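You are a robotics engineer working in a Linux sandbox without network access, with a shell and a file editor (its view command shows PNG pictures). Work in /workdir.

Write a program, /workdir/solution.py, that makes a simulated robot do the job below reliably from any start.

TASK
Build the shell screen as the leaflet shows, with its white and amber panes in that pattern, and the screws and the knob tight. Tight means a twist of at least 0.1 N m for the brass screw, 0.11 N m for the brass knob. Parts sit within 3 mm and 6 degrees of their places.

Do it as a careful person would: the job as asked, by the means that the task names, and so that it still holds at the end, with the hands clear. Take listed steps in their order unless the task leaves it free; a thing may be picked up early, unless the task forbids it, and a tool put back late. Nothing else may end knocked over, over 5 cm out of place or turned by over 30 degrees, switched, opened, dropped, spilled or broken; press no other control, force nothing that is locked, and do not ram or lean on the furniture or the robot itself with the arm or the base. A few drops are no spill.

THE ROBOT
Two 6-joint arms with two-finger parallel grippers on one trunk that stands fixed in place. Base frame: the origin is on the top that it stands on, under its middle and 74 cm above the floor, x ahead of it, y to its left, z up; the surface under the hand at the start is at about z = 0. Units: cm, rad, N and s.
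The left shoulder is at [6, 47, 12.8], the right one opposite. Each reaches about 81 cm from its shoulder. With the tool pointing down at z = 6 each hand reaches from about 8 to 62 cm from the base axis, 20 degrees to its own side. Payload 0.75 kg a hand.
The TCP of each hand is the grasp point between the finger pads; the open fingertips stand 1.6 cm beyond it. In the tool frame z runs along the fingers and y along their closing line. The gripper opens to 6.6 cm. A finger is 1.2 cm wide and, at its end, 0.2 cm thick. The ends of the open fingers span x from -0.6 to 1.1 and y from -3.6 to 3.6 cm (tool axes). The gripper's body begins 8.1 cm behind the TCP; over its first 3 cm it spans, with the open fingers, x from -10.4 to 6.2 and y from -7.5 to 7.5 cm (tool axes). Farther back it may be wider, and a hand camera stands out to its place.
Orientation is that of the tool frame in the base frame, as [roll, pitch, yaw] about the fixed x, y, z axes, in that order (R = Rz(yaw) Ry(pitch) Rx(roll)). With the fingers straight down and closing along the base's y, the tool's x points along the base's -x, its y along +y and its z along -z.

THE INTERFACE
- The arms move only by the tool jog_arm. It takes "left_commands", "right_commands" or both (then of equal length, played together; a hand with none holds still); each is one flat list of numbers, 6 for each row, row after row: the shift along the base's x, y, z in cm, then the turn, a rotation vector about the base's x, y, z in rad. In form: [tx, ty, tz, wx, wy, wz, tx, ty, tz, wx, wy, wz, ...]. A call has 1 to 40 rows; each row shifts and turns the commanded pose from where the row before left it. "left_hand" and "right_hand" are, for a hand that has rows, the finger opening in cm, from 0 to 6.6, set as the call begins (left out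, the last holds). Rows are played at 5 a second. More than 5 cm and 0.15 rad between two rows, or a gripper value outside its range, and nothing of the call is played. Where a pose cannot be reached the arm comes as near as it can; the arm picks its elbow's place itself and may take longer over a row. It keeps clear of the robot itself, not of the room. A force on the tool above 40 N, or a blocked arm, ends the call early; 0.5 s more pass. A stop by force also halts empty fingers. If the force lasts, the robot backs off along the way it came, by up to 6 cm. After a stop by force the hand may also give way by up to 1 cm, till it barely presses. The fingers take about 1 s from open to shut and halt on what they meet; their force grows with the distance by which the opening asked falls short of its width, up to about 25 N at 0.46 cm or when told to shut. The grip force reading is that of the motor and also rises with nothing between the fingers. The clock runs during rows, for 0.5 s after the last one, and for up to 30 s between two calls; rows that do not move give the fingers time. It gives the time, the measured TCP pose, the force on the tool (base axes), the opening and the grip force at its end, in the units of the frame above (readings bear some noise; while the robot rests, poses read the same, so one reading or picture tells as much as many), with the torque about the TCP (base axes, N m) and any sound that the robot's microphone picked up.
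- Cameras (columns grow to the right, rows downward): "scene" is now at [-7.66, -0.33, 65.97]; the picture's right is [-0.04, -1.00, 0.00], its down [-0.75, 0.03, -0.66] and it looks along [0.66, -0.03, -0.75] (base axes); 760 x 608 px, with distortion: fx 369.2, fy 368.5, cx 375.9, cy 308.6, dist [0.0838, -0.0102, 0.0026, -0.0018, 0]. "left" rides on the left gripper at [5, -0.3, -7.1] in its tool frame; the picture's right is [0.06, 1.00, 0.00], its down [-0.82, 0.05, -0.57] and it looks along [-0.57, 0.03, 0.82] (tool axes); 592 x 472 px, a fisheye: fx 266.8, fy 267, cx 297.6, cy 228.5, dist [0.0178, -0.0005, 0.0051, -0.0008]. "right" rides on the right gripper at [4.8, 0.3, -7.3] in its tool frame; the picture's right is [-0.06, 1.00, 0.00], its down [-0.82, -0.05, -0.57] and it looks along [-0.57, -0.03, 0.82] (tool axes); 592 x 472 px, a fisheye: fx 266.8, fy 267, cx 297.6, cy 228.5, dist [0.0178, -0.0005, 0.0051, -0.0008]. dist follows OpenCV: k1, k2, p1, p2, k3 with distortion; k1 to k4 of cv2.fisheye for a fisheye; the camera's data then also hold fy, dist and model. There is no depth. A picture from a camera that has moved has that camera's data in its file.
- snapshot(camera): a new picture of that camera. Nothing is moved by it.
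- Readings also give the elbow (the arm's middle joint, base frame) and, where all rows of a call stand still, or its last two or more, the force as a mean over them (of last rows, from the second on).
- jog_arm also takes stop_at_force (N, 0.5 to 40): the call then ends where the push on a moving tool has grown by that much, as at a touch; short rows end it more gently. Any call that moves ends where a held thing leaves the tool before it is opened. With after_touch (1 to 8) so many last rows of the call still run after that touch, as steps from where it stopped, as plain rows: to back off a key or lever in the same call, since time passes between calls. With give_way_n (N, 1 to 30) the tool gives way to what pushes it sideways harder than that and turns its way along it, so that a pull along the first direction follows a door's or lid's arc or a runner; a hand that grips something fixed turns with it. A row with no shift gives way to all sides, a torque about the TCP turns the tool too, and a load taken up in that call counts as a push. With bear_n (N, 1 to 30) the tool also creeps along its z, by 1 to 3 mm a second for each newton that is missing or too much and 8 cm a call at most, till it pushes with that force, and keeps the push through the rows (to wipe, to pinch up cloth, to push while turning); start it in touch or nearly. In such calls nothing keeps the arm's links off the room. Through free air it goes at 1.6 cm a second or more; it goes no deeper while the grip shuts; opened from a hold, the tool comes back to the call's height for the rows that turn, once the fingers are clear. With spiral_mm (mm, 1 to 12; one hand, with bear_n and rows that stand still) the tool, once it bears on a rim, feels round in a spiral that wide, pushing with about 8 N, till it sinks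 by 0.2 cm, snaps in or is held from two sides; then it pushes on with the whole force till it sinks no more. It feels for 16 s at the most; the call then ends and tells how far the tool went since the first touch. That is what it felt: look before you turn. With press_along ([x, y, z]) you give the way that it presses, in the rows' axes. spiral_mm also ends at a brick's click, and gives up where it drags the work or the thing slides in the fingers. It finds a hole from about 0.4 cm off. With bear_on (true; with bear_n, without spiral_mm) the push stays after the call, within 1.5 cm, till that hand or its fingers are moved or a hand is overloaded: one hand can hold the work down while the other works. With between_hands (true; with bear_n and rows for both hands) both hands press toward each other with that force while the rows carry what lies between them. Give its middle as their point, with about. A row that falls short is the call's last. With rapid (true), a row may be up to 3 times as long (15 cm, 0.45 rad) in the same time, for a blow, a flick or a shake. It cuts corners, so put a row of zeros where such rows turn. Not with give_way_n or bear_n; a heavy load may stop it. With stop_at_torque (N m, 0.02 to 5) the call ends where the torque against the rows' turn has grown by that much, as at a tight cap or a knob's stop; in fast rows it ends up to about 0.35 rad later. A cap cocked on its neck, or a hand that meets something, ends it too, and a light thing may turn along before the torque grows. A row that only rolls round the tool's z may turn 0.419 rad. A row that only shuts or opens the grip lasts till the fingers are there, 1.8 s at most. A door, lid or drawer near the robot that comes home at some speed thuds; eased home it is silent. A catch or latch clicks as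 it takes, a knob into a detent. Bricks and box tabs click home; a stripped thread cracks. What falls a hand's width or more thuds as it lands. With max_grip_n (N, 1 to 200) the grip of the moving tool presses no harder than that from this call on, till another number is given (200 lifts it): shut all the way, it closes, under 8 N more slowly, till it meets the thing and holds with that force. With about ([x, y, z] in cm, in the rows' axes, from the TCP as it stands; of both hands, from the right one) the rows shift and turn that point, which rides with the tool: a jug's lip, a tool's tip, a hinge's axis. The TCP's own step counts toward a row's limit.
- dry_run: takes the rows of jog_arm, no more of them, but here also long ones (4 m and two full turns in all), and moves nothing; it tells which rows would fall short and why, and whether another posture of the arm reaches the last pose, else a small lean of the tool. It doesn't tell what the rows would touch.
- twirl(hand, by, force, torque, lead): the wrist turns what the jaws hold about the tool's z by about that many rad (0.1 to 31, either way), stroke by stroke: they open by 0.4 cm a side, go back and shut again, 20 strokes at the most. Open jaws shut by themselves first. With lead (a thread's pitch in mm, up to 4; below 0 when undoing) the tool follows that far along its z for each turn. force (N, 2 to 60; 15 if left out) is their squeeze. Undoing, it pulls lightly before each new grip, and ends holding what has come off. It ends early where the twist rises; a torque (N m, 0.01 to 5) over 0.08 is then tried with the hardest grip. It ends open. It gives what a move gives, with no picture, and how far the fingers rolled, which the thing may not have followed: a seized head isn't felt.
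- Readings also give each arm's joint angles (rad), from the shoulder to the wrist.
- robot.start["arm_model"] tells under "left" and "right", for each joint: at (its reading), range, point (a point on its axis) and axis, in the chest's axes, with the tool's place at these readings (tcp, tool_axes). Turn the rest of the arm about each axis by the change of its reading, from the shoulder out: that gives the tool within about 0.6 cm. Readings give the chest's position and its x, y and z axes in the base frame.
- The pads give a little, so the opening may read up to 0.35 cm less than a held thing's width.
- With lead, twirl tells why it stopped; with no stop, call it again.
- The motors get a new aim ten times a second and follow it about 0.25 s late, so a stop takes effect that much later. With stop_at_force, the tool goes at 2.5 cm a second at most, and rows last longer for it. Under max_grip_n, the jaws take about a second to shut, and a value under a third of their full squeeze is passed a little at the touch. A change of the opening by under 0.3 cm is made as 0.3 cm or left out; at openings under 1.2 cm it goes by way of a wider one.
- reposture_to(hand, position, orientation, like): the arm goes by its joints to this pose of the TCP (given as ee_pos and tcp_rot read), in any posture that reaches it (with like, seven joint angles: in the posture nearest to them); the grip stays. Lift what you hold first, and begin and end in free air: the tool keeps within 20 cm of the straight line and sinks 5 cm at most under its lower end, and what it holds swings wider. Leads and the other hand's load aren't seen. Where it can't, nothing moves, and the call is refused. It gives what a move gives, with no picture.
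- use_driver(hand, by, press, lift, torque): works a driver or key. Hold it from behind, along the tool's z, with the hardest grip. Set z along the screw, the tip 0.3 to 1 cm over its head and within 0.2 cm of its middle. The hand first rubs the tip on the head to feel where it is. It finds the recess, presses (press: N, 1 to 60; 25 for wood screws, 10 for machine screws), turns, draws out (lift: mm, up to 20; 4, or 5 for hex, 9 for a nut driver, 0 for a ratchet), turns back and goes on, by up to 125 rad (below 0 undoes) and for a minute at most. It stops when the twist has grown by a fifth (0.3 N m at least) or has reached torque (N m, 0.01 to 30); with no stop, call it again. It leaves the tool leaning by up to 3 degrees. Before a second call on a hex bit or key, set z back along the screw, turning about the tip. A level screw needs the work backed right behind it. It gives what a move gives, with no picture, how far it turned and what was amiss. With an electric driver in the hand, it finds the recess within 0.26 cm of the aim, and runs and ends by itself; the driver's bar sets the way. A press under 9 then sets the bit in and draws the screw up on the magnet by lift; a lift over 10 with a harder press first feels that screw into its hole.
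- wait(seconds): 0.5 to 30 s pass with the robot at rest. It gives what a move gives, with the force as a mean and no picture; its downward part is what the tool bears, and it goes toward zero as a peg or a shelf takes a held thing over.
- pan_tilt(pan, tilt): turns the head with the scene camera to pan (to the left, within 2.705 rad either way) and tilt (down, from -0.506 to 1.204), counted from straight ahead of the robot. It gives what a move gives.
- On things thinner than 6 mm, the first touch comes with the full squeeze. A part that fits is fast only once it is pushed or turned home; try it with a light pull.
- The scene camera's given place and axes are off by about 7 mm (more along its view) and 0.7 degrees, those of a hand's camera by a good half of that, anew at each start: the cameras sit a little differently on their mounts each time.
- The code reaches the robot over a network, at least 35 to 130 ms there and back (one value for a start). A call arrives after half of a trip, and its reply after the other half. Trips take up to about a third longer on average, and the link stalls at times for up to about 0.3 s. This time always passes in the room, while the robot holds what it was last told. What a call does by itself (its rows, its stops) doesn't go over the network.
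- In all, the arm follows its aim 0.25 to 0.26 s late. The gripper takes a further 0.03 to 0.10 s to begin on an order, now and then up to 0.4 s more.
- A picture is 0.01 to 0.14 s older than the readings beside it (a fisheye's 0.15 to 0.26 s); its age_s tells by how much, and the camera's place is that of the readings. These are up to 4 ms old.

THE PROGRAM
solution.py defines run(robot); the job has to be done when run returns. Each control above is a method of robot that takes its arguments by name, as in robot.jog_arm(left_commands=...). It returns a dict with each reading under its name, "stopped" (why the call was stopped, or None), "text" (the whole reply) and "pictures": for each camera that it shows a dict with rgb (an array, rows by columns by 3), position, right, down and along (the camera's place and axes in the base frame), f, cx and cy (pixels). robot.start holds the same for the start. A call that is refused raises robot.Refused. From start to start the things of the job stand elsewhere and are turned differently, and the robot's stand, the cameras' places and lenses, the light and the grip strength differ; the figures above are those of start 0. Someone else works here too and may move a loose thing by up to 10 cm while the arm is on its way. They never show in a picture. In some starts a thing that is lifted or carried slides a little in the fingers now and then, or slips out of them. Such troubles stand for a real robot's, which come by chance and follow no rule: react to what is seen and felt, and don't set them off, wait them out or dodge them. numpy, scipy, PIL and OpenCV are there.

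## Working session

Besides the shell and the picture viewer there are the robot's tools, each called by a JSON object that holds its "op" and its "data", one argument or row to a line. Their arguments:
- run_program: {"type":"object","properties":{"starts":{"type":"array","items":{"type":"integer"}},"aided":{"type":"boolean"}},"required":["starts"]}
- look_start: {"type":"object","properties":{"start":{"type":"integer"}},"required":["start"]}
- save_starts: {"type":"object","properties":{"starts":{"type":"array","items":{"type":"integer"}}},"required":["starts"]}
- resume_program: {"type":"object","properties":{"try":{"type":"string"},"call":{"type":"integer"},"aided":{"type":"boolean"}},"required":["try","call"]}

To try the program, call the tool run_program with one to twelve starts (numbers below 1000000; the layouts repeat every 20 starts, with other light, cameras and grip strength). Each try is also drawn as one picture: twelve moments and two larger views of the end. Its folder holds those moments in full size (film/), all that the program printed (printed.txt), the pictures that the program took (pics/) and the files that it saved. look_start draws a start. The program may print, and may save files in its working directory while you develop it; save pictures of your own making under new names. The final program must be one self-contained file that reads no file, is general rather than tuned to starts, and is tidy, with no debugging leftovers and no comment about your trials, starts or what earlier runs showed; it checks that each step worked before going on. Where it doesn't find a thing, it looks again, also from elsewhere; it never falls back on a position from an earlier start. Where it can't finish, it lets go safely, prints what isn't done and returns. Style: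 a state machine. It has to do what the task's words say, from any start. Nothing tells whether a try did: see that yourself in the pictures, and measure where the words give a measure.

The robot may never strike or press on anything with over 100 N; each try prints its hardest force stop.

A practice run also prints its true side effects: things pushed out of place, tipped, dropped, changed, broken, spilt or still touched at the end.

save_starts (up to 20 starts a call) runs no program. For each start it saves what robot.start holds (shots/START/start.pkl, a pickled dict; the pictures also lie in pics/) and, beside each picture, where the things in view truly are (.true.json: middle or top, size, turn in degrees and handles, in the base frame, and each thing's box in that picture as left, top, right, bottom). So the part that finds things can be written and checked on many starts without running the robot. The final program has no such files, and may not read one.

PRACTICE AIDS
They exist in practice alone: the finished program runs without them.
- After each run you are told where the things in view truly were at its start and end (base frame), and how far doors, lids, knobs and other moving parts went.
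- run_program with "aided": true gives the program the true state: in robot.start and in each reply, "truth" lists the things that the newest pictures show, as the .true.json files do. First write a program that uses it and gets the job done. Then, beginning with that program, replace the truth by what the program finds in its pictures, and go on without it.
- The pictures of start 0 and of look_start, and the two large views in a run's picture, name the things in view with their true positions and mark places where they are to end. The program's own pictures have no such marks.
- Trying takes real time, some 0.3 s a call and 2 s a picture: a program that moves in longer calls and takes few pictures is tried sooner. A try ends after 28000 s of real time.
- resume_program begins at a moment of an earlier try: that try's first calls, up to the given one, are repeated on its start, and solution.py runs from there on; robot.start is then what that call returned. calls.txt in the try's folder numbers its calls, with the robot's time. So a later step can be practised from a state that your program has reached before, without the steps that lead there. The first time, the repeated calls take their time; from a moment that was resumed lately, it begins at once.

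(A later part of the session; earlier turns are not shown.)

```bash
cd /workdir && cat src/c_arm.py
```

```text
# ---------------------------------------------------------------------------------------------
# Arms
# ---------------------------------------------------------------------------------------------

JOINTS = [0, 1, 3, 4, 5, 6]
WAIST, SHOULDER, ELBOW, FOREARM, WRIST, ROLL = range(6)
WIDE_OPEN = 6.6
FULL_GRIP = 200
ROLL_RANGE = 2.85


class Kinematics:
    """An arm's chain of joints, from the model that the robot gives."""

    LEAST_ELBOW = 0.33

    def __init__(self, model, chest):
        self.rest = np.array(model["at"])[JOINTS]
        self.limits = np.array(model["range"])[JOINTS] + [0.08, -0.08]
        self.limits[2, 0] = self.LEAST_ELBOW
        self.points = np.array(model["point"])[JOINTS] + chest
        axes = np.array(model["axis"])[JOINTS]
        self.axes = axes / np.linalg.norm(axes, axis=1, keepdims=True)
        self.tool = pose(*np.add(model["tcp"], chest))
        self.tool[:3, :3] = Rotation.from_matrix(np.transpose(model["tool_axes"])).as_matrix()

    def forward(self, joints):
        """The tool's pose, and the joints' twists in base axes as columns."""
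        chain, twists = np.eye(4), []
        turns = Rotation.from_rotvec(self.axes * (joints - self.rest)[:, None]).as_matrix()
        for point, axis, turn in zip(self.points, self.axes, turns):
            link = np.eye(4)
            link[:3, :3], link[:3, 3] = turn, point - turn @ point
            twists.append(np.r_[carry(chain, point), chain[:3, :3] @ axis])
            chain = chain @ link
        points, axes = np.hsplit(np.array(twists), 2)
        return chain @ self.tool, np.c_[np.cross(points, axes), axes].T

    def solve(self, goal, seed):
        """The joint angles near a seed that come closest to a pose."""
        joints, weights = np.array(seed, float), np.array([1, 1, 1, 20, 20, 20])
        for _ in range(40):
            tool, twists = self.forward(joints)
            miss = gap(goal, tool) * weights
            if np.abs(miss).max() < 1e-3:
                break
            jacobian = adjoint(pose(*-tool[:3, 3])) @ twists * weights[:, None]
            step = np.linalg.solve(jacobian.T @ jacobian + 0.05 * np.eye(6), jacobian.T @ miss)
            joints += step * min(1, 0.3 / np.abs(step).max())
        return joints

    def reaches(self, goal):
        joints = wrap(self.solve(goal, self.rest))
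        within = np.all((joints > self.limits[:, 0]) & (joints < self.limits[:, 1]))
        return within and np.abs(gap(goal, self.forward(joints)[0])).max() < 0.02


class Arm:
    """Moves one arm to true poses. It allows for the joints' offsets, sag and friction."""

    SLACK = np.array([0.6, 1.5, 1.5, 1, 1, 2]) * 1e-3
    LEARNING = 0.4

    def __init__(self, robot, side):
        start = robot.start
        self.robot, self.side = robot, side
        self.sign = 1 if side == "left" else -1
        self.shoulder = np.array([6, 47 * self.sign])
        self.chain = Kinematics(start["arm_model"][side], start["chest position"])
        self._read(start)
        self.aim = self.chain.forward(self.joints - self._sag_and_friction(self.joints)[0])[0]
        self.learning = self.LEARNING
        self.offsets = np.zeros(6)
        self.mount = self.given_mount = inverse(self.tool) @ camera_pose(start["pictures"][side])

    def _read(self, reply):
        read = pose(*reply[f"{self.side}_ee_pos"])
        read[:3, :3] = Rotation.from_euler("xyz", reply[f"{self.side}_tcp_rot"]).as_matrix()
        self.joints = self.chain.solve(read, np.array(reply[f"{self.side}_joint angles"])[JOINTS])
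        self.width = reply[f"{self.side}_gripper_width"]

    @property
    def tool(self):
        """Where the tool truly is."""
        return self.chain.forward(self.joints + self.offsets)[0]

    def bearing(self, place):
        """The direction from the shoulder to a place."""
        return np.arctan2(*(place[:2, 3] - self.shoulder)[::-1])

    def leaning(self, goal, point=(0, 0, 0)):
        """A pose, leant outwards about a point of the tool as far as it takes to come within reach."""
        pivot = pose(*carry(goal, point), self.bearing(goal))
        leant = (pivot @ twist([0, 0, 0, 0, -lean, 0]) @ inverse(pivot) @ goal for lean in np.arange(0, 0.15, 0.015))
        return next(filter(self.chain.reaches, leant), goal)

    def _jog(self, aims, width=None, **options):
        """Plays aims, one a row. Tells whether the robot stopped early, and so aims at where it is."""
        rows = list(map(gap, aims, [self.aim, *aims]))
        if width is not None:
            options[f"{self.side}_hand"] = float(width)
        reply = self.robot.jog_arm(**{f"{self.side}_commands": np.ravel(rows).tolist()}, **options)
        self._read(reply)
        self.aim = aims[-1]
        if reply["stopped"]:
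            self.aim, self.learning = self.chain.forward(self.joints)[0], 1
        if "out of reach" in reply["text"]:
            self.learning = 1
            raise Trouble(f"the {self.side} arm fell short")
        return reply["stopped"]

    def _sag_and_friction(self, joints):
        """How far each joint hangs from its aim in a posture, and how far it trails when it moves."""
        lever = np.linalg.norm(self.chain.forward(joints)[0][:2, 3] - self.shoulder)
        return np.array([[0, 0.5 * lever, 12, 0, 0, 0], [2.2, 5 + 0.29 * lever, 5.2, 1.8, 3.7, 2.6]]) * 1e-3

    def _play(self, postures, width=None, touching=False):
        """Plays joint readings, one a row. At the end the lead is taken off, or the joints would creep on."""
        resting, joints, ways, aims = self.chain.solve(self.aim, self.joints), self.joints, np.zeros(6), []
        for posture in postures:
            moving = np.abs(posture - joints) > self.SLACK
            ways = np.where(moving, np.sign(posture - joints), ways)
            joints = np.where(moving, posture, joints)
            sag, friction = self._sag_and_friction(joints)
            resting = np.where(ways == 0, resting, joints - sag)
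            aims.append(resting + ways * friction)
        aims += [aims[-1]] * (3 if width is None else max(3, 5 - len(aims))) + [resting]
        aims = [self.aim] + [self.chain.forward(aim)[0] for aim in aims]
        rows = []
        for start, row in zip(aims, map(gap, aims[1:], aims)):
            parts = int(max(np.linalg.norm(row[:3]) / 4.8, np.linalg.norm(row[3:]) / 0.145)) + 1
            rows += [nudged(start, row * (part + 1) / parts) for part in range(parts)]
        for first in range(0, len(rows), 40):
            if why := self._jog(rows[first:first + 40], width):
                raise Trouble(f"the {self.side} arm was stopped: {why}")
        if not touching:
            self.aim = self.chain.forward(resting - self.learning * (joints - self.joints) * (ways != 0))[0]
            self.learning = self.LEARNING

    def follow(self, path, **options):
        """Plays true poses, one a row. The option touching says that something may hold the tool back."""
        postures = list(itertools.accumulate(path, lambda seed, goal: self.chain.solve(goal, seed),
                                             initial=self.joints + self.offsets))
        if np.abs(gap(path[-1], self.chain.forward(postures[-1])[0])).max() > 0.05:
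            raise Trouble(f"the {self.side} arm cannot reach that far")
        self._play(postures[1:] - self.offsets, **options)

    def _slopes(self, point):
        """Where a point of the tool is, and how each joint moves it."""
        tool, twists = self.chain.forward(self.joints + self.offsets)
        here = carry(tool, point)
        return here, (adjoint(pose(*-here)) @ twists)[:3]

    def line_up(self, point, target, height, tolerance=0.06):
        """Brings a point of the tool so high over a target that the shoulder alone lets it down there.

        The elbow, which sticks and slips the most, stays still.
        """
        for _ in range(8):
            here, slopes = self._slopes(point)
            change = np.zeros(6)
            change[[WAIST, SHOULDER, WRIST]] = np.linalg.solve(slopes[:, [WAIST, SHOULDER, WRIST]], target - here)
            change[SHOULDER] += height / slopes[2, SHOULDER]
            change *= np.linalg.norm(slopes * change, axis=0) > np.array([1, 4, 0, 0, 1, 0]) * tolerance
            if not change.any():
                break
            self._play([self.joints + change])

    def dip(self, depth):
        """Lets the tool down, or up, by the shoulder alone."""
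        change = np.eye(6)[SHOULDER] * -depth / self._slopes((0, 0, 0))[1][2, SHOULDER]
        self._play([self.joints + share * change for share in np.linspace(0.25, 1, 4)], touching=depth > 0)

    def _glide(self, start, goal, step):
        """Poses on the straight way to a goal, with a soft start and end. The wrist never winds up."""
        first, last = (np.r_[end[:3, 3], untwist(pose(yaw=-self.bearing(end)) @ end @ DOWNWARD)[3:]]
                       for end in (start, goal))
        turn = max(np.linalg.norm((last - first)[3:]), np.linalg.norm(gap(goal, start)[3:]))
        count = int(np.ceil(1.25 * max(np.linalg.norm((last - first)[:3]) / step, turn / 0.13) + 0.01))
        speeds = np.minimum(np.minimum(np.arange(1, count + 1), np.arange(count, 0, -1)), 1 + count / 5)
        for six in first + np.outer(np.cumsum(speeds) / speeds.sum(), last - first):
            yield pose(*six[:3], self.bearing(twist(six))) @ twist([0, 0, 0, *six[3:]]) @ DOWNWARD

    def move(self, *goals, step=3.0, **options):
        legs = zip((self.tool, *goals), goals)
        self.follow([target for start, goal in legs for target in self._glide(start, goal, step)], **options)

    def settle(self, goal, point=(0, 0, 0), sideways=0.08, upward=0.3):
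        """Nudges the tool until a point of it is this near to its place in the goal."""
        for _ in range(5):
            miss = carry(goal, point) - carry(self.tool, point)
            turn = np.linalg.norm(gap(goal, self.tool)[3:])
            if np.hypot(*miss[:2]) < sideways and abs(miss[2]) < upward and turn < 0.02:
                return
            self.move(goal, step=0.6)

    def grip(self, width, force=FULL_GRIP):
        self._jog([self.aim] * 7, width, max_grip_n=force)

    def roll(self, to, step, point=(0, 0, 0), **options):
        """Rolls the wrist to an angle, about a point of the tool. Tells whether a twist stopped it."""
        angles = np.linspace(0, to - self.joints[ROLL], min(40, int(abs(to - self.joints[ROLL]) / step) + 1) + 1)
        why = self._jog([self.aim @ pose(*point, angle) @ inverse(pose(*point)) for angle in angles[1:]], **options)
        if why and "torque" not in why:
            raise Trouble(f"the {self.side} arm was stopped: {why}")
        return bool(why)

    def snapshot(self):
        picture = self.robot.snapshot(camera=self.side)["pictures"][self.side]
        self.joints = self.chain.solve(camera_pose(picture) @ inverse(self.given_mount), self.joints)
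        return View(picture, self.tool @ self.mount)

    def hide_fingers(self, view):
        for hull in FINGER_HULLS:
            for side in (1, -1):
                view.hide(carry(self.tool, (hull + [0, self.width / 2, 0]) * [1, side, 1]))

    def look(self):
        """A view from the hand, without its own fingers."""
        view = self.snapshot()
        self.hide_fingers(view)
        return view

    def fit_fingers(self, covariance):
        """Corrects the camera's place on the hand by the fingers' outline. Gives the doubt that is left."""
        view, tool = self.snapshot(), self.tool
        corners = [(FINGER_OUTLINE + [0, self.width / 2, 0]) * [1, side, 1] for side in (1, -1)]
        strewn = [(a + share * (b - a), side * (b - a) / np.linalg.norm(b - a))
                  for side, finger in zip((1, -1), corners)
                  for a, b, count in zip(finger, finger[1:], (14, 20, 10, 50))
                  for share in np.linspace(0.06, 0.94, count)]
        points, tangents = map(np.array, zip(*strewn))
        edges = Outline(points, tangents, view.across(tool, points, tangents)[1],
                        np.tile([BLACK, NOTHING], (len(points), 1)), np.zeros((len(points), 2)),
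                        np.ones(len(points), bool))
        rough = align_colours(view, list(silhouettes(view, edges, [BLACK])), tool, covariance)
        found = align_edges(view, edges, rough, tool, covariance)
        if found.score < 0.6:
            raise Trouble(f"the {self.side} camera does not make out its fingers")
        self.mount = inverse(found.pose) @ view.camera
        return found.covariance


class Calibration:
    """A Kalman filter over the arms' joint offsets, the three cameras' mounts and the frame's pose."""

    BLOCKS = {"left": 0, "right": 12, "scene": 24, "frame": 30}
    JOINT_ERRORS = np.array([0.025, 0.015, 0.02, 0.055, 0.04, 0.04])

    def __init__(self, robot, arms):
        self.robot, self.arms = robot, arms
        for arm in arms.values():
            arm.offsets, arm.mount = np.zeros(6), arm.given_mount
        self.head = camera_pose(robot.start["pictures"]["scene"])
        self.frame = np.eye(4)
        arm_doubt = spread(*self.JOINT_ERRORS, *np.zeros(6))
        self.doubt = block_diag(arm_doubt, arm_doubt, spread(0.5, 0.5, 0.8, 0.012, 0.012, 0.012), np.zeros((6, 6)))

    def _block(self, name, skip=0):
        return slice(self.BLOCKS[name] + skip, self.BLOCKS[name] + skip + 6)

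    def _reset(self, block, covariance):
        self.doubt[block, :] = self.doubt[:, block] = 0
        self.doubt[block, block] = covariance

    def set_mount(self, arm, covariance):
        """Takes over the doubt that the fit of an arm's fingers has left."""
        to_camera = adjoint(inverse(arm.mount))
        self._reset(self._block(arm.side, 6), to_camera @ covariance @ to_camera.T)

    def set_frame(self, place, shift, turn):
        """The frame stands flat on the table, within about this shift and turn of a place."""
        self.frame = pose(*place[:2, 3], 0, heading(place))
        self._reset(self._block("frame"), spread(shift, shift, 0.02, 0.001, 0.001, turn))

    def loosen_frame(self, shift, turn):
        """The frame may have been nudged by about this much."""
        self.doubt[self._block("frame"), self._block("frame")] += spread(shift, shift, 0, 0, 0, turn)

    def turn_frame_round(self):
        """Swaps the names of the frame's two like ends."""
        self.frame = self.frame @ HALF_TURN
        swap = block_diag(np.eye(self.BLOCKS["frame"]), adjoint(HALF_TURN))
        self.doubt = swap @ self.doubt @ swap.T

    def overview(self):
        return View(self.robot.snapshot(camera="scene")["pictures"]["scene"], self.head)

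    def sight_frame(self, view, shape, arm=None, others=(), least_score=0.6):
        """Fits the frame in a view of the head or of an arm. A good fit corrects everything."""
        effects = np.zeros((6, len(self.doubt)))
        if arm is None:
            effects[:, self._block("scene")] = adjoint(view.camera)
        else:
            joints = self._block(arm.side)
            self.doubt[joints, joints] += spread(*0.025 * self.JOINT_ERRORS)
            effects[:, joints] = arm.chain.forward(arm.joints + arm.offsets)[1]
            effects[:, self._block(arm.side, 6)] = adjoint(view.camera)
        effects = -adjoint(inverse(self.frame)) @ effects
        effects[:, self._block("frame")] = np.eye(6)
        prior = effects @ self.doubt @ effects.T + spread(0.01, 0.01, 0.01, 0.0005, 0.0005, 0.0005)
        found = fit(view, shape, self.frame, prior, others)
        if found.score < least_score:
            return False
        gain = self.doubt @ effects.T @ np.linalg.inv(prior)
        self.doubt -= gain @ (prior - found.covariance) @ gain.T
        seen = inverse(view.camera) @ found.pose
        for _ in range(3):
            self._correct(gain @ untwist(inverse(self.frame) @ view.camera @ seen))
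            view.camera = self.head if arm is None else arm.tool @ arm.mount
        return True

    def _correct(self, change):
        """Applies a change. The filter is linear, so a large one leaves some doubt behind."""
        for arm in self.arms.values():
            arm.offsets = arm.offsets + change[self._block(arm.side)]
            arm.mount = arm.mount @ twist(change[self._block(arm.side, 6)])
        self.head = self.head @ twist(change[self._block("scene")])
        self.frame = self.frame @ twist(change[self._block("frame")])
        self.doubt += spread(*0.08 * change)
```

```bash
cd /workdir && sed -n 1,330p src/d_job.py
```

```text
# ---------------------------------------------------------------------------------------------
# The parts and the leaflet's steps
# ---------------------------------------------------------------------------------------------

# What a search looks for, its model (none for the part itself), and the places on it for parts.
Stand = namedtuple("Stand", "footprint pieces places")
# grip: the hand's pose at the part's place. thickness: the part's size between the fingers.
# entry: the height of its foot where it first meets the screen. twist: N m at which turning ends.
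# lying: the pose of its model at its place.
Kind = namedtuple("Kind", "name side pieces stand grip thickness entry twist lying", defaults=[None, np.eye(4)])
Step = namedtuple("Step", "kind seat deed", defaults=["fit the"])

RAIL_FOOT = 16.15
RAIL_TOP = RAIL_FOOT + RAIL_HEIGHT
PAD_MIDDLE = 0.35
HANDLE_MIDDLE = 6.9

ON_RACK = Stand(Footprint(23.2, 7.85, 1.5, PINE), RACK, [pose(x, 0, 0, np.pi / 2) for x in range(-10, 11, 4)])
ON_HOLDER = Stand(Footprint(3.7, 4, 1.9, PINE), HOLDER, [pose(z=0.08), pose(z=0.08, yaw=np.pi / 2)])
ON_BLOCK = Stand(Footprint(6.6, 2.8, 0.9, PINE), BLOCK, [pose(-1.745), pose(1.745)])

GROOVED_POST = Kind("post", "left", POST, ON_HOLDER, hand(PAD_MIDDLE, 0, 14.7), 1.6, BASE_TOP)
WHITE_PANE = Kind("white pane", "left", pane(WHITE), ON_RACK, hand(PAD_MIDDLE, 0, 6.4), 0.25, POST_TOP)
AMBER_PANE = WHITE_PANE._replace(name="amber pane", pieces=pane(AMBER))
CROSS_BAR = Kind("cross bar", "right", BAR, Stand(Footprint(5.4, 1.4, 1.55, WOOD), [], [pose()]),
                 hand(PAD_MIDDLE, 0, 2.1), 1.15, POST_TOP)
TOP_RAIL = Kind("top rail", "right", RAIL, Stand(Footprint(24.1, 2.5, 1.7, WOOD), [], [pose()]),
                hand(PAD_MIDDLE, 0, 2.05), 2.5, POST_TOP)
BRASS_SCREW = Kind("screw", "right", SCREW, ON_BLOCK, hand(0.1, 0, 3.0), 1.08, RAIL_TOP, 0.05)
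BRASS_KNOB = Kind("knob", "right", KNOB, Stand(Footprint(2.4, 2.4, 2.0, BRASS), [], [pose()]),
                  hand(0.1, 0, 2.0), 2.56, RAIL_FOOT + STUD_TOP, 0.14)
SCREWDRIVER = Kind("screwdriver", "right", DRIVER, Stand(Footprint(5.4, 3.2, 3.0, HANDLE), [], [pose(), HALF_TURN]),
                   hand(-0.1, 0, 1.85, np.pi), 3.3, RAIL_TOP + SCREW_HEAD, 0.16,
                   twist([HANDLE_MIDDLE, 0, 1.0, 0, 0.09 - np.pi / 2, 0]))


def across_bays(kinds, height):
    return [Step(kind, pose(x, 0, height)) for kind, x in zip(kinds, (-BAY, 0, BAY))]


LEAFLET = [Step(GROOVED_POST, pose(x, 0, BASE_TOP - TENON)) for x in (-BAY / 2, BAY / 2)]
LEAFLET += across_bays([WHITE_PANE, AMBER_PANE, WHITE_PANE], 2.93)
LEAFLET += across_bays([CROSS_BAR] * 3, 8.98)
LEAFLET += across_bays([AMBER_PANE, WHITE_PANE, AMBER_PANE], 10.55)
LEAFLET += [Step(TOP_RAIL, pose(z=RAIL_FOOT))]
LEAFLET += [Step(BRASS_SCREW, pose(x, 0, RAIL_TOP - SHANK)) for x in (-SCREW_HOLE, SCREW_HOLE)]
LEAFLET += [Step(SCREWDRIVER, pose(x, 0, SCREWDRIVER.entry, np.pi), "tighten a screw with the")
            for x in (-SCREW_HOLE, SCREW_HOLE)]
LEAFLET += [Step(SCREWDRIVER, None, "put back the"), Step(BRASS_KNOB, pose(z=RAIL_TOP))]


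# ---------------------------------------------------------------------------------------------
# The job
# ---------------------------------------------------------------------------------------------

State = Enum("State", "CALIBRATE PARK FIND GRASP STAND_UP CARRY INSERT FASTEN TIGHTEN STOW CHECK "
                      "RECOVER GIVE_UP FINISH DONE")

PATIENCE = 5
CLEAR_HEIGHT = 23.0
LOWEST_IN_BAY = 13.2
PIVOT_GRIP = 12
LAID_DOWN = 1.33
AIM_SHIFTS = [(0, 0)] * 2 + [0.1 * direction(k * 2.4) for k in range(6)]

# Where the frame may stand for the left arm, the best first: its near post's x and y, and its yaw.
BERTHS = [(12.8, 0, 0.28), (12.8, 0, 0.24), (12.8, 0, 0.2), (12.8, 2, 0.08), (12.8, 3.3, 0)]


def tow_path(frame, post, goal):
    """Poses of the frame as its end post (at x = post) is drawn to a point and the other end trails.

    A long tow keeps some pull on the frame, which takes the trailing end away from the trays.
    """
    path, point, yaw = [frame], carry(frame, (post, 0, 0))[:2], heading(frame)
    outward = np.pi * (post < 0)
    while (distance := np.linalg.norm(goal - point)) > 0.05:
        off_axis = wrap(np.arctan2(*(goal - point)[::-1]) - yaw - outward)
        if distance > 13:
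            off_axis = np.clip(off_axis, -1.3, 1.3)
        point = point + min(0.8, distance) * direction(yaw + outward + off_axis)
        yaw += min(0.8, distance) * np.sin(off_axis) / (2 * END_POST)
        path.append(pose(*point, 0, yaw) @ pose(-post))
    return path


def swing_of(held):
    """The angle between a held screwdriver and the fingers."""
    return np.arctan2(-held[0, 2], -held[2, 2])


def swung(held, swing):
    """A held screwdriver's pose once it has pivoted between the pads to this angle."""
    pivot = pose(*carry(held, (0, 0, HANDLE_MIDDLE)))
    return pivot @ twist([0, 0, 0, 0, swing - swing_of(held), 0]) @ inverse(pivot) @ held


class Job:
    """The state machine. Each state's method does its work and gives the next state.

    A setback leads by RECOVER and PARK to the stage that the present step has reached.
    """

    def __init__(self, robot):
        self.robot = robot
        self.arms = {side: Arm(robot, side) for side in ("left", "right")}
        self.world = Calibration(robot, self.arms)
        self.screen = Shape(FRAME)
        self.berths = {}
        self.done = 0
        self.stage = State.CALIBRATE
        self.setbacks = 0
        self.place = None
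        self.stands = []
        self.held = None
        self.driver_home = None

    def run(self, state=State.CALIBRATE):
        while state is not State.DONE:
            try:
                state = getattr(self, state.name.lower())()
            except (Trouble, self.robot.Refused) as trouble:
                print(f"{state.name}: {trouble}")
                self.setbacks += 1
                if state is State.GIVE_UP:
                    state = State.FINISH
                elif state is State.FINISH:
                    state = State.DONE
                else:
                    state = State.RECOVER if self.setbacks <= PATIENCE else State.GIVE_UP

    @property
    def step(self):
        return LEAFLET[min(self.done, len(LEAFLET) - 1)]

    @property
    def kind(self):
        return self.step.kind

    @property
    def arm(self):
        return self.arms[self.kind.side]

    @property
    def helper(self):
        return next(arm for arm in self.arms.values() if arm is not self.arm)

    @property
    def seat(self):
        return self.world.frame @ self.step.seat

    def reach_stage(self, stage):
        self.stage = stage
        return stage

    def count_step(self):
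        """The present step is done: the model of the screen grows by its part."""
        self.done += 1
        self.setbacks = 0
        built = [piece for step in LEAFLET[:self.done] if step.kind is not SCREWDRIVER
                 for piece in moved(step.kind.pieces, step.seat)]
        self.screen = Shape(FRAME + [piece for piece in built if piece[1] == WOOD],
                            [piece for piece in built if piece[1] != WOOD])
        self.stage = State.FIND

    # ----- Ways through the room

    def travel(self, arm, goal, height=CLEAR_HEIGHT, **options):
        """Up, across and down."""
        ends = [raised(end, max(0, height - end[2, 3])) for end in (arm.tool, goal)]
        arm.move(*map(arm.leaning, ends), goal, **options)

    def withdraw(self, arm):
        """Parks an arm, with what it holds, out of the other's way and out of the head's view."""
        rest, height = hand(22, 31 * arm.sign, 26, -0.6 * arm.sign), CLEAR_HEIGHT
        if arm is self.arm and self.held is not None:
            height = max(self.kind.entry + 1.6 + self.held[2, 3], 20)
            rest = hand(15, 20 * arm.sign, height)
        if np.linalg.norm(gap(rest, arm.tool)[:3]) > 2:
            self.travel(arm, rest, height)

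    def surveys(self, arm, places):
        """Views of the table, each with the arm that took it: from the head, then from a hand."""
        yield self.world.overview(), None
        for x, y in places:
            self.travel(arm, hand(x, y * arm.sign, 26, 0, 0.1), width=WIDE_OPEN)
            yield arm.look(), arm

    # ----- The frame

    def find_frame(self):
        last = self.world.frame
        for view, arm in self.surveys(self.helper, [(16, 8), (24, 14)]):
            for guess in [last, *search(view, Footprint(24.5, 9.2, 2.9, WOOD), 0, (8, 52, -24, 24), 2)]:
                turned = np.cos(heading(guess) - heading(last)) < 0
                self.world.set_frame(guess @ HALF_TURN if turned else guess, 0.5, 0.04)
                if self.world.sight_frame(view, self.screen, arm):
                    return
        self.world.set_frame(last, 0.5, 0.04)
        raise Trouble("the frame is not to be seen")

    def sight_frame(self, arm):
        if not self.world.sight_frame(arm.look(), self.screen, arm):
            raise Trouble("the frame is not where it was")

    def choose_berths(self, view):
        """For each arm, the best berth whose outer edge is bare table."""
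        for corners, _ in FRAME:
            view.hide(carry(self.world.frame, corners))
        for arm in self.arms.values():
            berths = [pose(x, y * arm.sign, 0, yaw * arm.sign) @ pose(END_POST) for x, y, yaw in BERTHS]
            edge = np.linspace((-4, 5.6 * arm.sign, 0), (12.8, 5.6 * arm.sign, 0), 30)
            pixels = view.project(np.array([carry(berth, edge) for berth in berths]))
            blocked = (view.shows(pixels) * (sample(likeness(view.rgb, TABLE), pixels) < 0.5)).sum(1)
            self.berths[arm.side] = berths[np.argmin(np.maximum(blocked, 1))]

    def calibrate(self):
        """Finds each camera's place on its hand, then the joints' offsets from views of the frame."""
        self.world = Calibration(self.robot, self.arms)
        for arm in self.arms.values():
            self.travel(arm, hand(10, 22 * arm.sign, 6, 0, -0.4))
            covariance = spread(0.35, 0.35, 0.35, 0.008, 0.008, 0.008)
            for width in (WIDE_OPEN, 2):
                arm.grip(width)
                covariance = arm.fit_fingers(covariance)
            self.world.set_mount(arm, covariance)
            self.withdraw(arm)
        self.find_frame()
        for arm in self.arms.values():
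            frame = self.world.frame
            for turn, distance, tilt, height in ((0.5, 18, 0.45, 22), (0, 12, 0.1, 23), (-0.5, 18, 0.3, 27)):
                yaw = arm.bearing(frame) + turn * arm.sign
                arm.move(hand(*(frame[:2, 3] - distance * direction(yaw)), height, yaw, tilt), width=WIDE_OPEN)
                self.sight_frame(arm)
            self.withdraw(arm)
        view = self.world.overview()
        if not self.world.sight_frame(view, self.screen):
            raise Trouble("the frame has moved")
        self.choose_berths(view)
        ends = carry(self.world.frame, [(-END_POST, 0, 0), (END_POST, 0, 0)])[:, :2]
        if np.linalg.norm(ends - BERTHS[0][:2], axis=1).argmin():
            self.world.turn_frame_round()
        self.stage = State.FIND
        return State.PARK

    def tow_reach(self, way, arm, *poses):
        """As much of the frame's way as an arm can go with all these poses (in the frame's axes) in reach."""
        return list(itertools.takewhile(lambda frame: all(arm.chain.reaches(frame @ each) for each in poses), way))

    def tow(self, post, goal):
        """Draws the end post at x = post towards a point, with the arm and the grip that get farthest."""
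        railed = any(step.kind is TOP_RAIL for step in LEAFLET[:self.done])
        height, thickness = (RAIL_TOP + 0.1, TOP_RAIL.thickness) if railed else (POST_TOP - 2.3, 1.6)
        arms = [self.helper, self.arm] if self.held is None else [self.helper]
        plans = [(arm, hand(post, 0, height, 0, tilt), hand(post - 15 * tilt, 0, height + 5.5, 0, 1.6 * tilt))
                 for tilt in (0, 0.15, 0.3) for arm in arms]
        way = tow_path(self.world.frame, post, goal)
        arm, grip, over = max(plans, key=lambda plan: len(self.tow_reach(way, *plan)))
        self.withdraw(self.helper if arm is self.arm else self.arm)
        self.travel(arm, self.world.frame @ over, height + 5.5, width=5)
        self.sight_frame(arm)
        way = [frame @ grip for frame in self.tow_reach(tow_path(self.world.frame, post, goal), arm, grip, over)]
        if not way:
            raise Trouble("the frame is out of reach")
        arm.move(raised(way[0], 1.5), way[0])
        arm.settle(way[0], sideways=0.15)
        arm.grip(0)
        if abs(arm.width - thickness) > 0.4:
            raise Trouble("the fingers missed the frame")
        arm.follow(way, touching=True)
        arm.move(pose(*0.7 * gap(way[-1], arm.tool)[:2]) @ way[-1], step=0.5, touching=True)
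        self.world.set_frame(arm.tool @ inverse(grip), 0.6, 0.06)
        arm.grip(5)
        arm.move(self.world.frame @ over)
        self.sight_frame(arm)
        self.withdraw(arm)

    def park(self):
        """Brings the frame close, with its far end on the side of the arm that is to work."""
        for tolerance in np.linspace(0.8, 2, 7) + (self.kind.twist is not None):
            ends = [carry(frame, [(-END_POST, 0, 0), (END_POST, 0, 0)])[:, :2]
                    for frame in (self.world.frame, self.berths[self.arm.side])]
            (near, far), (near_goal, far_goal) = ends
            far_goal = near + 2 * END_POST * (far_goal - near) / np.linalg.norm(far_goal - near)
            if np.linalg.norm(near - near_goal) > tolerance + 0.2:
                self.tow(-END_POST, near_goal)
            elif np.linalg.norm(far - far_goal) > tolerance:
                self.tow(END_POST, far_goal)
            else:
                return self.stage
        raise Trouble("the frame would not go where the arms reach it")

    # ----- Fetching a part

    def facing(self, place):
        """A part's place, turned as far as its shape allows towards a straight wrist."""
        off = wrap(heading(place @ self.kind.grip @ DOWNWARD) - self.arm.bearing(place))
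        if self.kind is SCREWDRIVER:
            return place @ pose(yaw=np.clip(off, -ROLL_RANGE, ROLL_RANGE) - off)
        return place @ pose(yaw=(0 if self.kind.twist else wrap(2 * off) / 2) - off)

    def over_place(self, place, height=0.0):
        """The hand's pose for a grasp of the part at a place, or that much over it."""
        return self.arm.leaning(raised(self.facing(place) @ self.kind.grip, height))

    def candidates(self, view):
        """Where a view shows parts of the wanted kind, each with its stand, in the order to take them."""
        stand, shape = self.kind.stand, Shape(moved(self.kind.pieces, self.kind.lying))
        for corners, _ in (slab(12.5, 5, 0, BASE_TOP), slab(12.1, 1.3, 0, 21)):
            view.hide(carry(self.world.frame, corners))
        area = (6, 56, *sorted((2 * self.arm.sign, 56 * self.arm.sign)))
        found = []
        for rough in search(view, stand.footprint, TRAY_FLOOR, area, 5):
            stands, covariance = [], spread(0.4, 0.4, 0.1, 0.01, 0.01, min(0.2, 1.2 / stand.footprint.length))
            if stand.pieces:
                rough = fit(view, Shape(stand.pieces), rough, spread(0.4, 0.4, 0.1, 0.01, 0.01, 0.06)).pose
                stands, covariance = [(Shape(stand.pieces), rough)], spread(0.2, 0.2, 0.05, 0.01, 0.01, 0.04)
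            fits = [fit(view, shape, rough @ place, covariance, stands) for place in stand.places]
            found += [(each, stands) for each in fits if each.score > 0.4]
        found.sort(key=lambda each: -each[0].score)
        if self.kind is GROOVED_POST:
            found.sort(key=lambda each: (each[0].score < 0.6, round(each[0].pose[0, 3] / 5)))
        return [(each.pose, stands) for each, stands in found[:4]]

    def sight_place(self, shift, turn):
        """Fits the stand and then the part from the hand over them. Tells whether the part is there."""
        view, rise = self.arm.look(), 0.2
        if self.stands:
            (shape, place), = self.stands
            found = fit(view, shape, place, spread(shift, shift, rise, 0.005, 0.005, 0.02))
```

```bash
cd /workdir && sed -n 330,660p src/d_job.py
```

```text
            found = fit(view, shape, place, spread(shift, shift, rise, 0.005, 0.005, 0.02))
            if found.score > 0.4:
                self.place, self.stands = found.pose @ inverse(place) @ self.place, [(shape, found.pose)]
                shift, rise = 0.2, 0.04
        found = fit(view, Shape(moved(self.kind.pieces, self.kind.lying)), self.place,
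                    spread(shift, shift, rise, 0.01, 0.01, turn), self.stands)
        self.place = pose(*found.pose[:3, 3], heading(found.pose))
        return found.score > 0.5

    def find(self):
        for view, _ in self.surveys(self.arm, [(20, 30), (28, 38), (26, 20)]):
            for self.place, self.stands in self.candidates(view):
                self.travel(self.arm, self.over_place(self.place, 6), width=min(self.kind.thickness + 3, WIDE_OPEN))
                if self.sight_place(0.4, 0.08):
                    return State.GRASP
        raise Trouble(f"no {self.kind.name} is to be found")

    def gripping(self):
        return max(0.05, self.kind.thickness - 0.5) < self.arm.width < self.kind.thickness + 0.25

    def slip_doubt(self):
        """How a part may have shifted in the fingers, as a covariance in its own axes."""
        to_part = adjoint(inverse(self.held) @ pose(z=1))
        return to_part @ spread(0.12, 0.03, 0.03 if self.kind is BRASS_SCREW else 0.1, 0.015, 0.03, 0.01) @ to_part.T

    def sight_held(self, view, doubt):
        """Fits the part in the fingers. Gives the doubt that is left, or None if it is not seen."""
        found = fit(view, Shape(self.kind.pieces), self.arm.tool @ self.held, doubt, [(self.screen, self.world.frame)])
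        if found.score < 0.45:
            return None
        self.held = inverse(self.arm.tool) @ found.pose
        return found.covariance + spread(0.03, 0.03, 0.08, 0.002, 0.002, 0.004)

    def find_held(self, view):
        """Fits the part in its own hand's view, however far it has slid. Gives the doubt that is left."""
        for widening in (1, 12):
            if (doubt := self.sight_held(view, widening * self.slip_doubt())) is not None:
                return doubt
        raise Trouble(f"the {self.kind.name} is not as it was in the fingers")

    def grasp(self):
        arm, kind = self.arm, self.kind
        arm.move(self.over_place(self.place, 3), width=kind.thickness + 2)
        if not self.sight_place(0.2, 0.03):
            raise Trouble(f"the {kind.name} is gone")
        goal = self.over_place(self.place)
        arm.move(raised(goal, 0.8), step=1)
        arm.move(goal, step=0.6)
        arm.settle(goal, sideways=0.1, upward=0.15)
        miss = untwist(inverse(self.facing(self.place) @ kind.grip) @ arm.tool)
        arm.grip(0)
        if not self.gripping():
            raise Trouble(f"the fingers missed the {kind.name}")
        self.held = inverse(kind.grip @ twist(miss * [1, 0, 1, 0, 1, 0])) @ kind.lying
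        self.stage = State.CARRY
        if kind is SCREWDRIVER:
            self.stage = State.STOW if self.step.seat is None else State.STAND_UP
            self.driver_home = self.place if self.driver_home is None else self.driver_home
        arm.move(raised(arm.tool, 4), step=1)
        self.find_held(arm.look())
        return self.stage

    # ----- Fitting a part

    def over_seat(self, height, shift=(0, 0)):
        """The hand's pose that has the part's foot at a height over its seat. Round parts go straight down."""
        place, foot = self.seat @ pose(*shift, height - self.step.seat[2, 3]), self.held[:3, 3]
        return self.arm.leaning(place @ (DOWNWARD @ pose(*-foot) if self.kind.twist else inverse(self.held)), foot)

    def foot(self):
        """The height of the held part's foot."""
        return (self.arm.tool @ self.held)[2, 3] - self.world.frame[2, 3]

    def watch(self, height):
        """Puts the idle hand where it sees the screen from the side, about the seat and this height."""
        sign, along = self.helper.sign, np.clip(self.step.seat[0, 3], -BAY, BAY)
        height = max(13, height + (10 if self.kind.twist else 6))
        goal = self.world.frame @ hand(along, 16 * sign, height, -sign * np.pi / 2, 0.65)
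        if np.linalg.norm(gap(goal, self.helper.tool)[:3]) > 1:
            self.helper.move(goal, width=WIDE_OPEN)

    def sight_both(self):
        """Finds the screen and the held part in the views of both hands."""
        self.world.loosen_frame(0.05, 0.004)
        seen, doubt = False, None
        for arm in (self.arm, self.helper):
            view = arm.look()
            self.arm.hide_fingers(view)
            part = (Shape(self.kind.pieces), self.arm.tool @ self.held)
            seen |= self.world.sight_frame(view, self.screen, arm, [part])
            doubt = self.find_held(view) if arm is self.arm else self.sight_held(view, doubt)
        if not seen:
            raise Trouble("the frame is not where it was")

    def carry(self):
        arm, kind = self.arm, self.kind
        self.watch(kind.entry)
        hover = self.over_seat(kind.entry + 1.6)
        if kind is GROOVED_POST:
            self.travel(arm, self.over_seat(kind.entry + 1.6, (0, 8)), hover[2, 3])
            arm.move(hover)
        else:
            self.travel(arm, hover, hover[2, 3] + 0.8)
        self.sight_both()
        return State.TIGHTEN if kind is SCREWDRIVER else State.INSERT

    def aim(self, shift):
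        """Lines the held part up just over its seat."""
        arm, entry = self.arm, self.kind.entry
        hover = self.over_seat(entry + 0.5, shift)
        if np.linalg.norm(gap(hover, arm.tool)[3:]) > 0.012 or self.foot() > entry + 1:
            arm.move(hover, step=0.6)
        for last in (False, True):
            foot = self.held[:3, 3]
            arm.line_up(foot, carry(self.over_seat(entry, shift), foot), 0.5)
            if not last:
                self.sight_both()

    def let_go(self, stage):
        """Opens the fingers. Without the part in them, the step goes on from this stage."""
        self.held, self.stage = None, stage
        self.arm.grip(min(self.kind.thickness + 1.5, WIDE_OPEN))

    def insert(self):
        arm, kind, seat = self.arm, self.kind, self.step.seat[2, 3]
        for shift in AIM_SHIFTS:
            self.aim(shift)
            arm.dip(self.foot() - kind.entry + 0.7)
            self.sight_both()
            if self.foot() < kind.entry - 0.3:
                lowest = seat + 0.1 if kind.twist else max(seat - 0.6, LOWEST_IN_BAY - self.held[2, 3])
                arm.move(self.over_seat(lowest), step=0.4 if kind.twist else 0.8, touching=True)
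                if self.foot() < max(seat + 0.95, lowest + 0.6):
                    break
            arm.dip(self.foot() - kind.entry - 0.5)
        else:
            raise Trouble(f"the {kind.name} would not go in")
        if kind.twist:
            return self.reach_stage(State.FASTEN)
        self.let_go(State.CHECK)
        arm.move(raised(arm.tool, max(3, 21 - arm.tool[2, 3])), step=1.5)
        return State.CHECK

    def fasten(self):
        """Runs a screw or the knob down with the fingers, stroke by stroke, until the twist rises."""
        arm, kind = self.arm, self.kind
        self.withdraw(self.helper)
        if self.held is not None:
            arm.roll(ROLL_RANGE, 0.2)
            self.let_go(State.FASTEN)
        else:
            self.travel(arm, arm.leaning(self.seat @ kind.grip @ pose(z=-2)), width=kind.thickness + 1.5)
        for stroke in range(12):
            arm.roll(-ROLL_RANGE, 0.4)
            self.world.loosen_frame(0.1, 0.008)
            self.sight_frame(arm)
            seat = pose(*self.seat[:3, 3], heading(arm.tool @ DOWNWARD))
            grip = arm.leaning(raised(seat @ kind.grip, 0.3 + max(0, 0.3 - 0.08 * stroke)), (0, 0, FINGERTIP))
            arm.settle(grip, (0, 0, FINGERTIP), upward=0.1)
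            arm.grip(0)
            if not self.gripping():
                raise Trouble(f"the fingers missed the {kind.name}")
            tight = all(arm.roll(ROLL_RANGE, pace, stop_at_torque=kind.twist) for pace in (0.2, 0.1))
            self.let_go(State.CHECK if tight else State.FASTEN)
            if tight:
                break
        else:
            if kind is BRASS_KNOB:
                raise Trouble("the knob does not get tight")
        arm.move(arm.leaning(raised(arm.tool, 3)), step=1.5)
        return State.CHECK

    def check(self):
        """Looks whether the part sits in its seat: at a round one from above, at others from the side."""
        kind, eye = self.kind, self.arm if self.kind.twist else self.helper
        if kind.twist:
            self.travel(eye, eye.leaning(self.seat @ kind.grip @ pose(z=-3.5)))
        else:
            self.withdraw(self.arm)
            self.watch(self.step.seat[2, 3] + 3)
        view = eye.look()
        self.world.loosen_frame(0.1, 0.008)
        if not self.world.sight_frame(view, self.screen, eye):
            raise Trouble("the frame is not where it was")
        found = fit(view, Shape(kind.pieces), self.seat, spread(0.1, 0.05, 0.4, 0.01, 0.02, 0.01),
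                    [(self.screen, self.world.frame)])
        if found.score < 0.45:
            self.stage = State.FIND
            raise Trouble(f"the {kind.name} is not in its seat")
        if np.linalg.norm(gap(found.pose, self.seat)[:3]) > 0.3:
            self.stage = State.FASTEN if kind.twist else State.CHECK
            raise Trouble(f"the {kind.name} is not quite home")
        self.withdraw(self.arm)
        helper = self.helper
        self.count_step()
        if self.done == len(LEAFLET):
            return State.FINISH
        if self.arm is helper:
            self.withdraw(helper)
        return State.PARK

    # ----- The screwdriver

    def on_tip(self, spot, yaw, tilt, swing):
        """The hand's pose that has the screwdriver's tip on a spot, at this angle to the fingers."""
        turned = hand(yaw=yaw, tilt=tilt)
        return pose(*(spot - (turned @ swung(self.held, swing))[:3, 3])) @ turned

    def stand_up(self):
        """Sets the screwdriver on its tip and swings the hand up, so that it pivots in a light grip."""
        arm, spot = self.arm, self.driver_home[:3, 3]
        yaw, swing = arm.bearing(self.driver_home) + 1.65, swing_of(self.held)
        tilt = max(0, swing - 0.3)
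        self.travel(arm, hand(*spot[:2], 13, yaw), 13)
        arm.move(*(self.on_tip(spot + [0, 0, height], yaw, tilt, swing) for height in (3, 1)))
        arm.grip(0, PIVOT_GRIP)
        arm.move(self.on_tip(spot - [0, 0, 0.3], yaw, tilt, swing), step=0.4, touching=True)
        for _ in range(6):
            pressed = np.r_[(arm.tool @ self.held)[:2, 3], spot[2] - 0.45]
            goal = max(0, min(tilt, swing) - 0.4)
            stages = np.linspace((tilt, swing), (goal, goal), 10)
            arm.follow([self.on_tip(pressed, yaw, *stage) for stage in stages], touching=True)
            self.held = swung(self.held, goal)
            self.find_held(arm.look())
            tilt, swing = goal, swing_of(self.held)
            if abs(swing) < 0.02:
                break
        arm.grip(0)
        arm.move(raised(arm.tool, 3), step=1)
        self.find_held(arm.look())
        if abs(swing_of(self.held)) > 0.08:
            raise Trouble("the screwdriver does not stand straight in the fingers")
        return self.reach_stage(State.CARRY)

    def drive(self):
        """Presses the screwdriver down and turns it. Tells whether the screw stopped it."""
        self.arm.dip(self.foot() - self.kind.entry + 1)
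        return self.arm.roll(ROLL_RANGE, 0.12, self.held[:3, 3], stop_at_torque=self.kind.twist)

    def tighten(self):
        for shift in AIM_SHIFTS:
            self.aim(shift)
            tight = self.drive() and self.drive()
            self.arm.dip(-1)
            if tight:
                break
        else:
            raise Trouble("the screw does not get tight")
        self.count_step()
        return self.reach_stage(State.STOW if self.step.seat is None else State.CARRY)

    def lay_driver_down(self):
        """Sets the screwdriver's tip where it lay and lowers the handle, which pivots in a light grip."""
        arm, home = self.arm, self.facing(self.driver_home)
        spot, yaw = carry(home, (HANDLE_MIDDLE, 0, 0)), heading(home) + np.pi
        swing = min(swing_of(self.held), LAID_DOWN)
        self.travel(arm, self.on_tip(spot + [0, 0, 3], yaw, 0, swing), RAIL_TOP + 9.5)
        arm.move(self.on_tip(spot + [0, 0, 0.8], yaw, 0, swing), step=1)
        arm.grip(0, PIVOT_GRIP)
        arm.move(self.on_tip(spot - [0, 0, 0.2], yaw, 0, swing), step=0.4, touching=True)
        arm.follow([self.on_tip(spot - [0, 0, 0.2], yaw, 0, angle) for angle in np.linspace(swing, LAID_DOWN, 24)],
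                   touching=True)
        self.let_go(State.FIND)
        arm.move(raised(arm.tool, 6), step=1)

    def stow(self):
        self.lay_driver_down()
        self.place, self.stands = self.driver_home, []
        seen, off = self.sight_place(0.8, 0.2), gap(self.place, self.driver_home)
        if self.setbacks == 0 and not (seen and np.hypot(*off[:2]) < 3.5 and abs(off[5]) < 0.4):
            raise Trouble("the screwdriver is not in its place")
        self.withdraw(self.arm)
        self.count_step()
        return State.PARK

    # ----- Setbacks and the end

    def recover(self):
        """Frees and withdraws both hands, keeping hold of a part that is still held, and finds the frame."""
        for arm in self.arms.values():
            if arm is self.arm and self.held is not None:
                arm.grip(0)
                if not self.gripping():
                    self.held = None
                    self.stage = State.FIND
                elif self.stage is State.FASTEN:
                    self.held = None
            if arm is not self.arm or self.held is None:
                arm.grip(min(arm.width + 1.5, WIDE_OPEN))
            self.withdraw(arm)
        if self.stage is State.CALIBRATE:
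            return State.CALIBRATE
        self.find_frame()
        return State.PARK

    def give_up(self):
        """Says what is left and puts a held part back where it came from."""
        print("Not done:", ", ".join(f"{step.deed} {step.kind.name}" for step in LEAFLET[self.done:]))
        if self.held is not None and self.kind is SCREWDRIVER:
            self.lay_driver_down()
        elif self.held is not None:
            goal = self.facing(self.place) @ inverse(self.held)
            self.travel(self.arm, raised(goal, 3), self.kind.entry + 2.4 + self.held[2, 3])
            self.arm.move(raised(goal, 0.2), step=0.6, touching=True)
        return State.FINISH

    def finish(self):
        self.held = None
        for arm in self.arms.values():
            arm.grip(min(arm.width + 1.5, WIDE_OPEN))
            self.withdraw(arm)
        return State.DONE


def run(robot):
    Job(robot).run()
```

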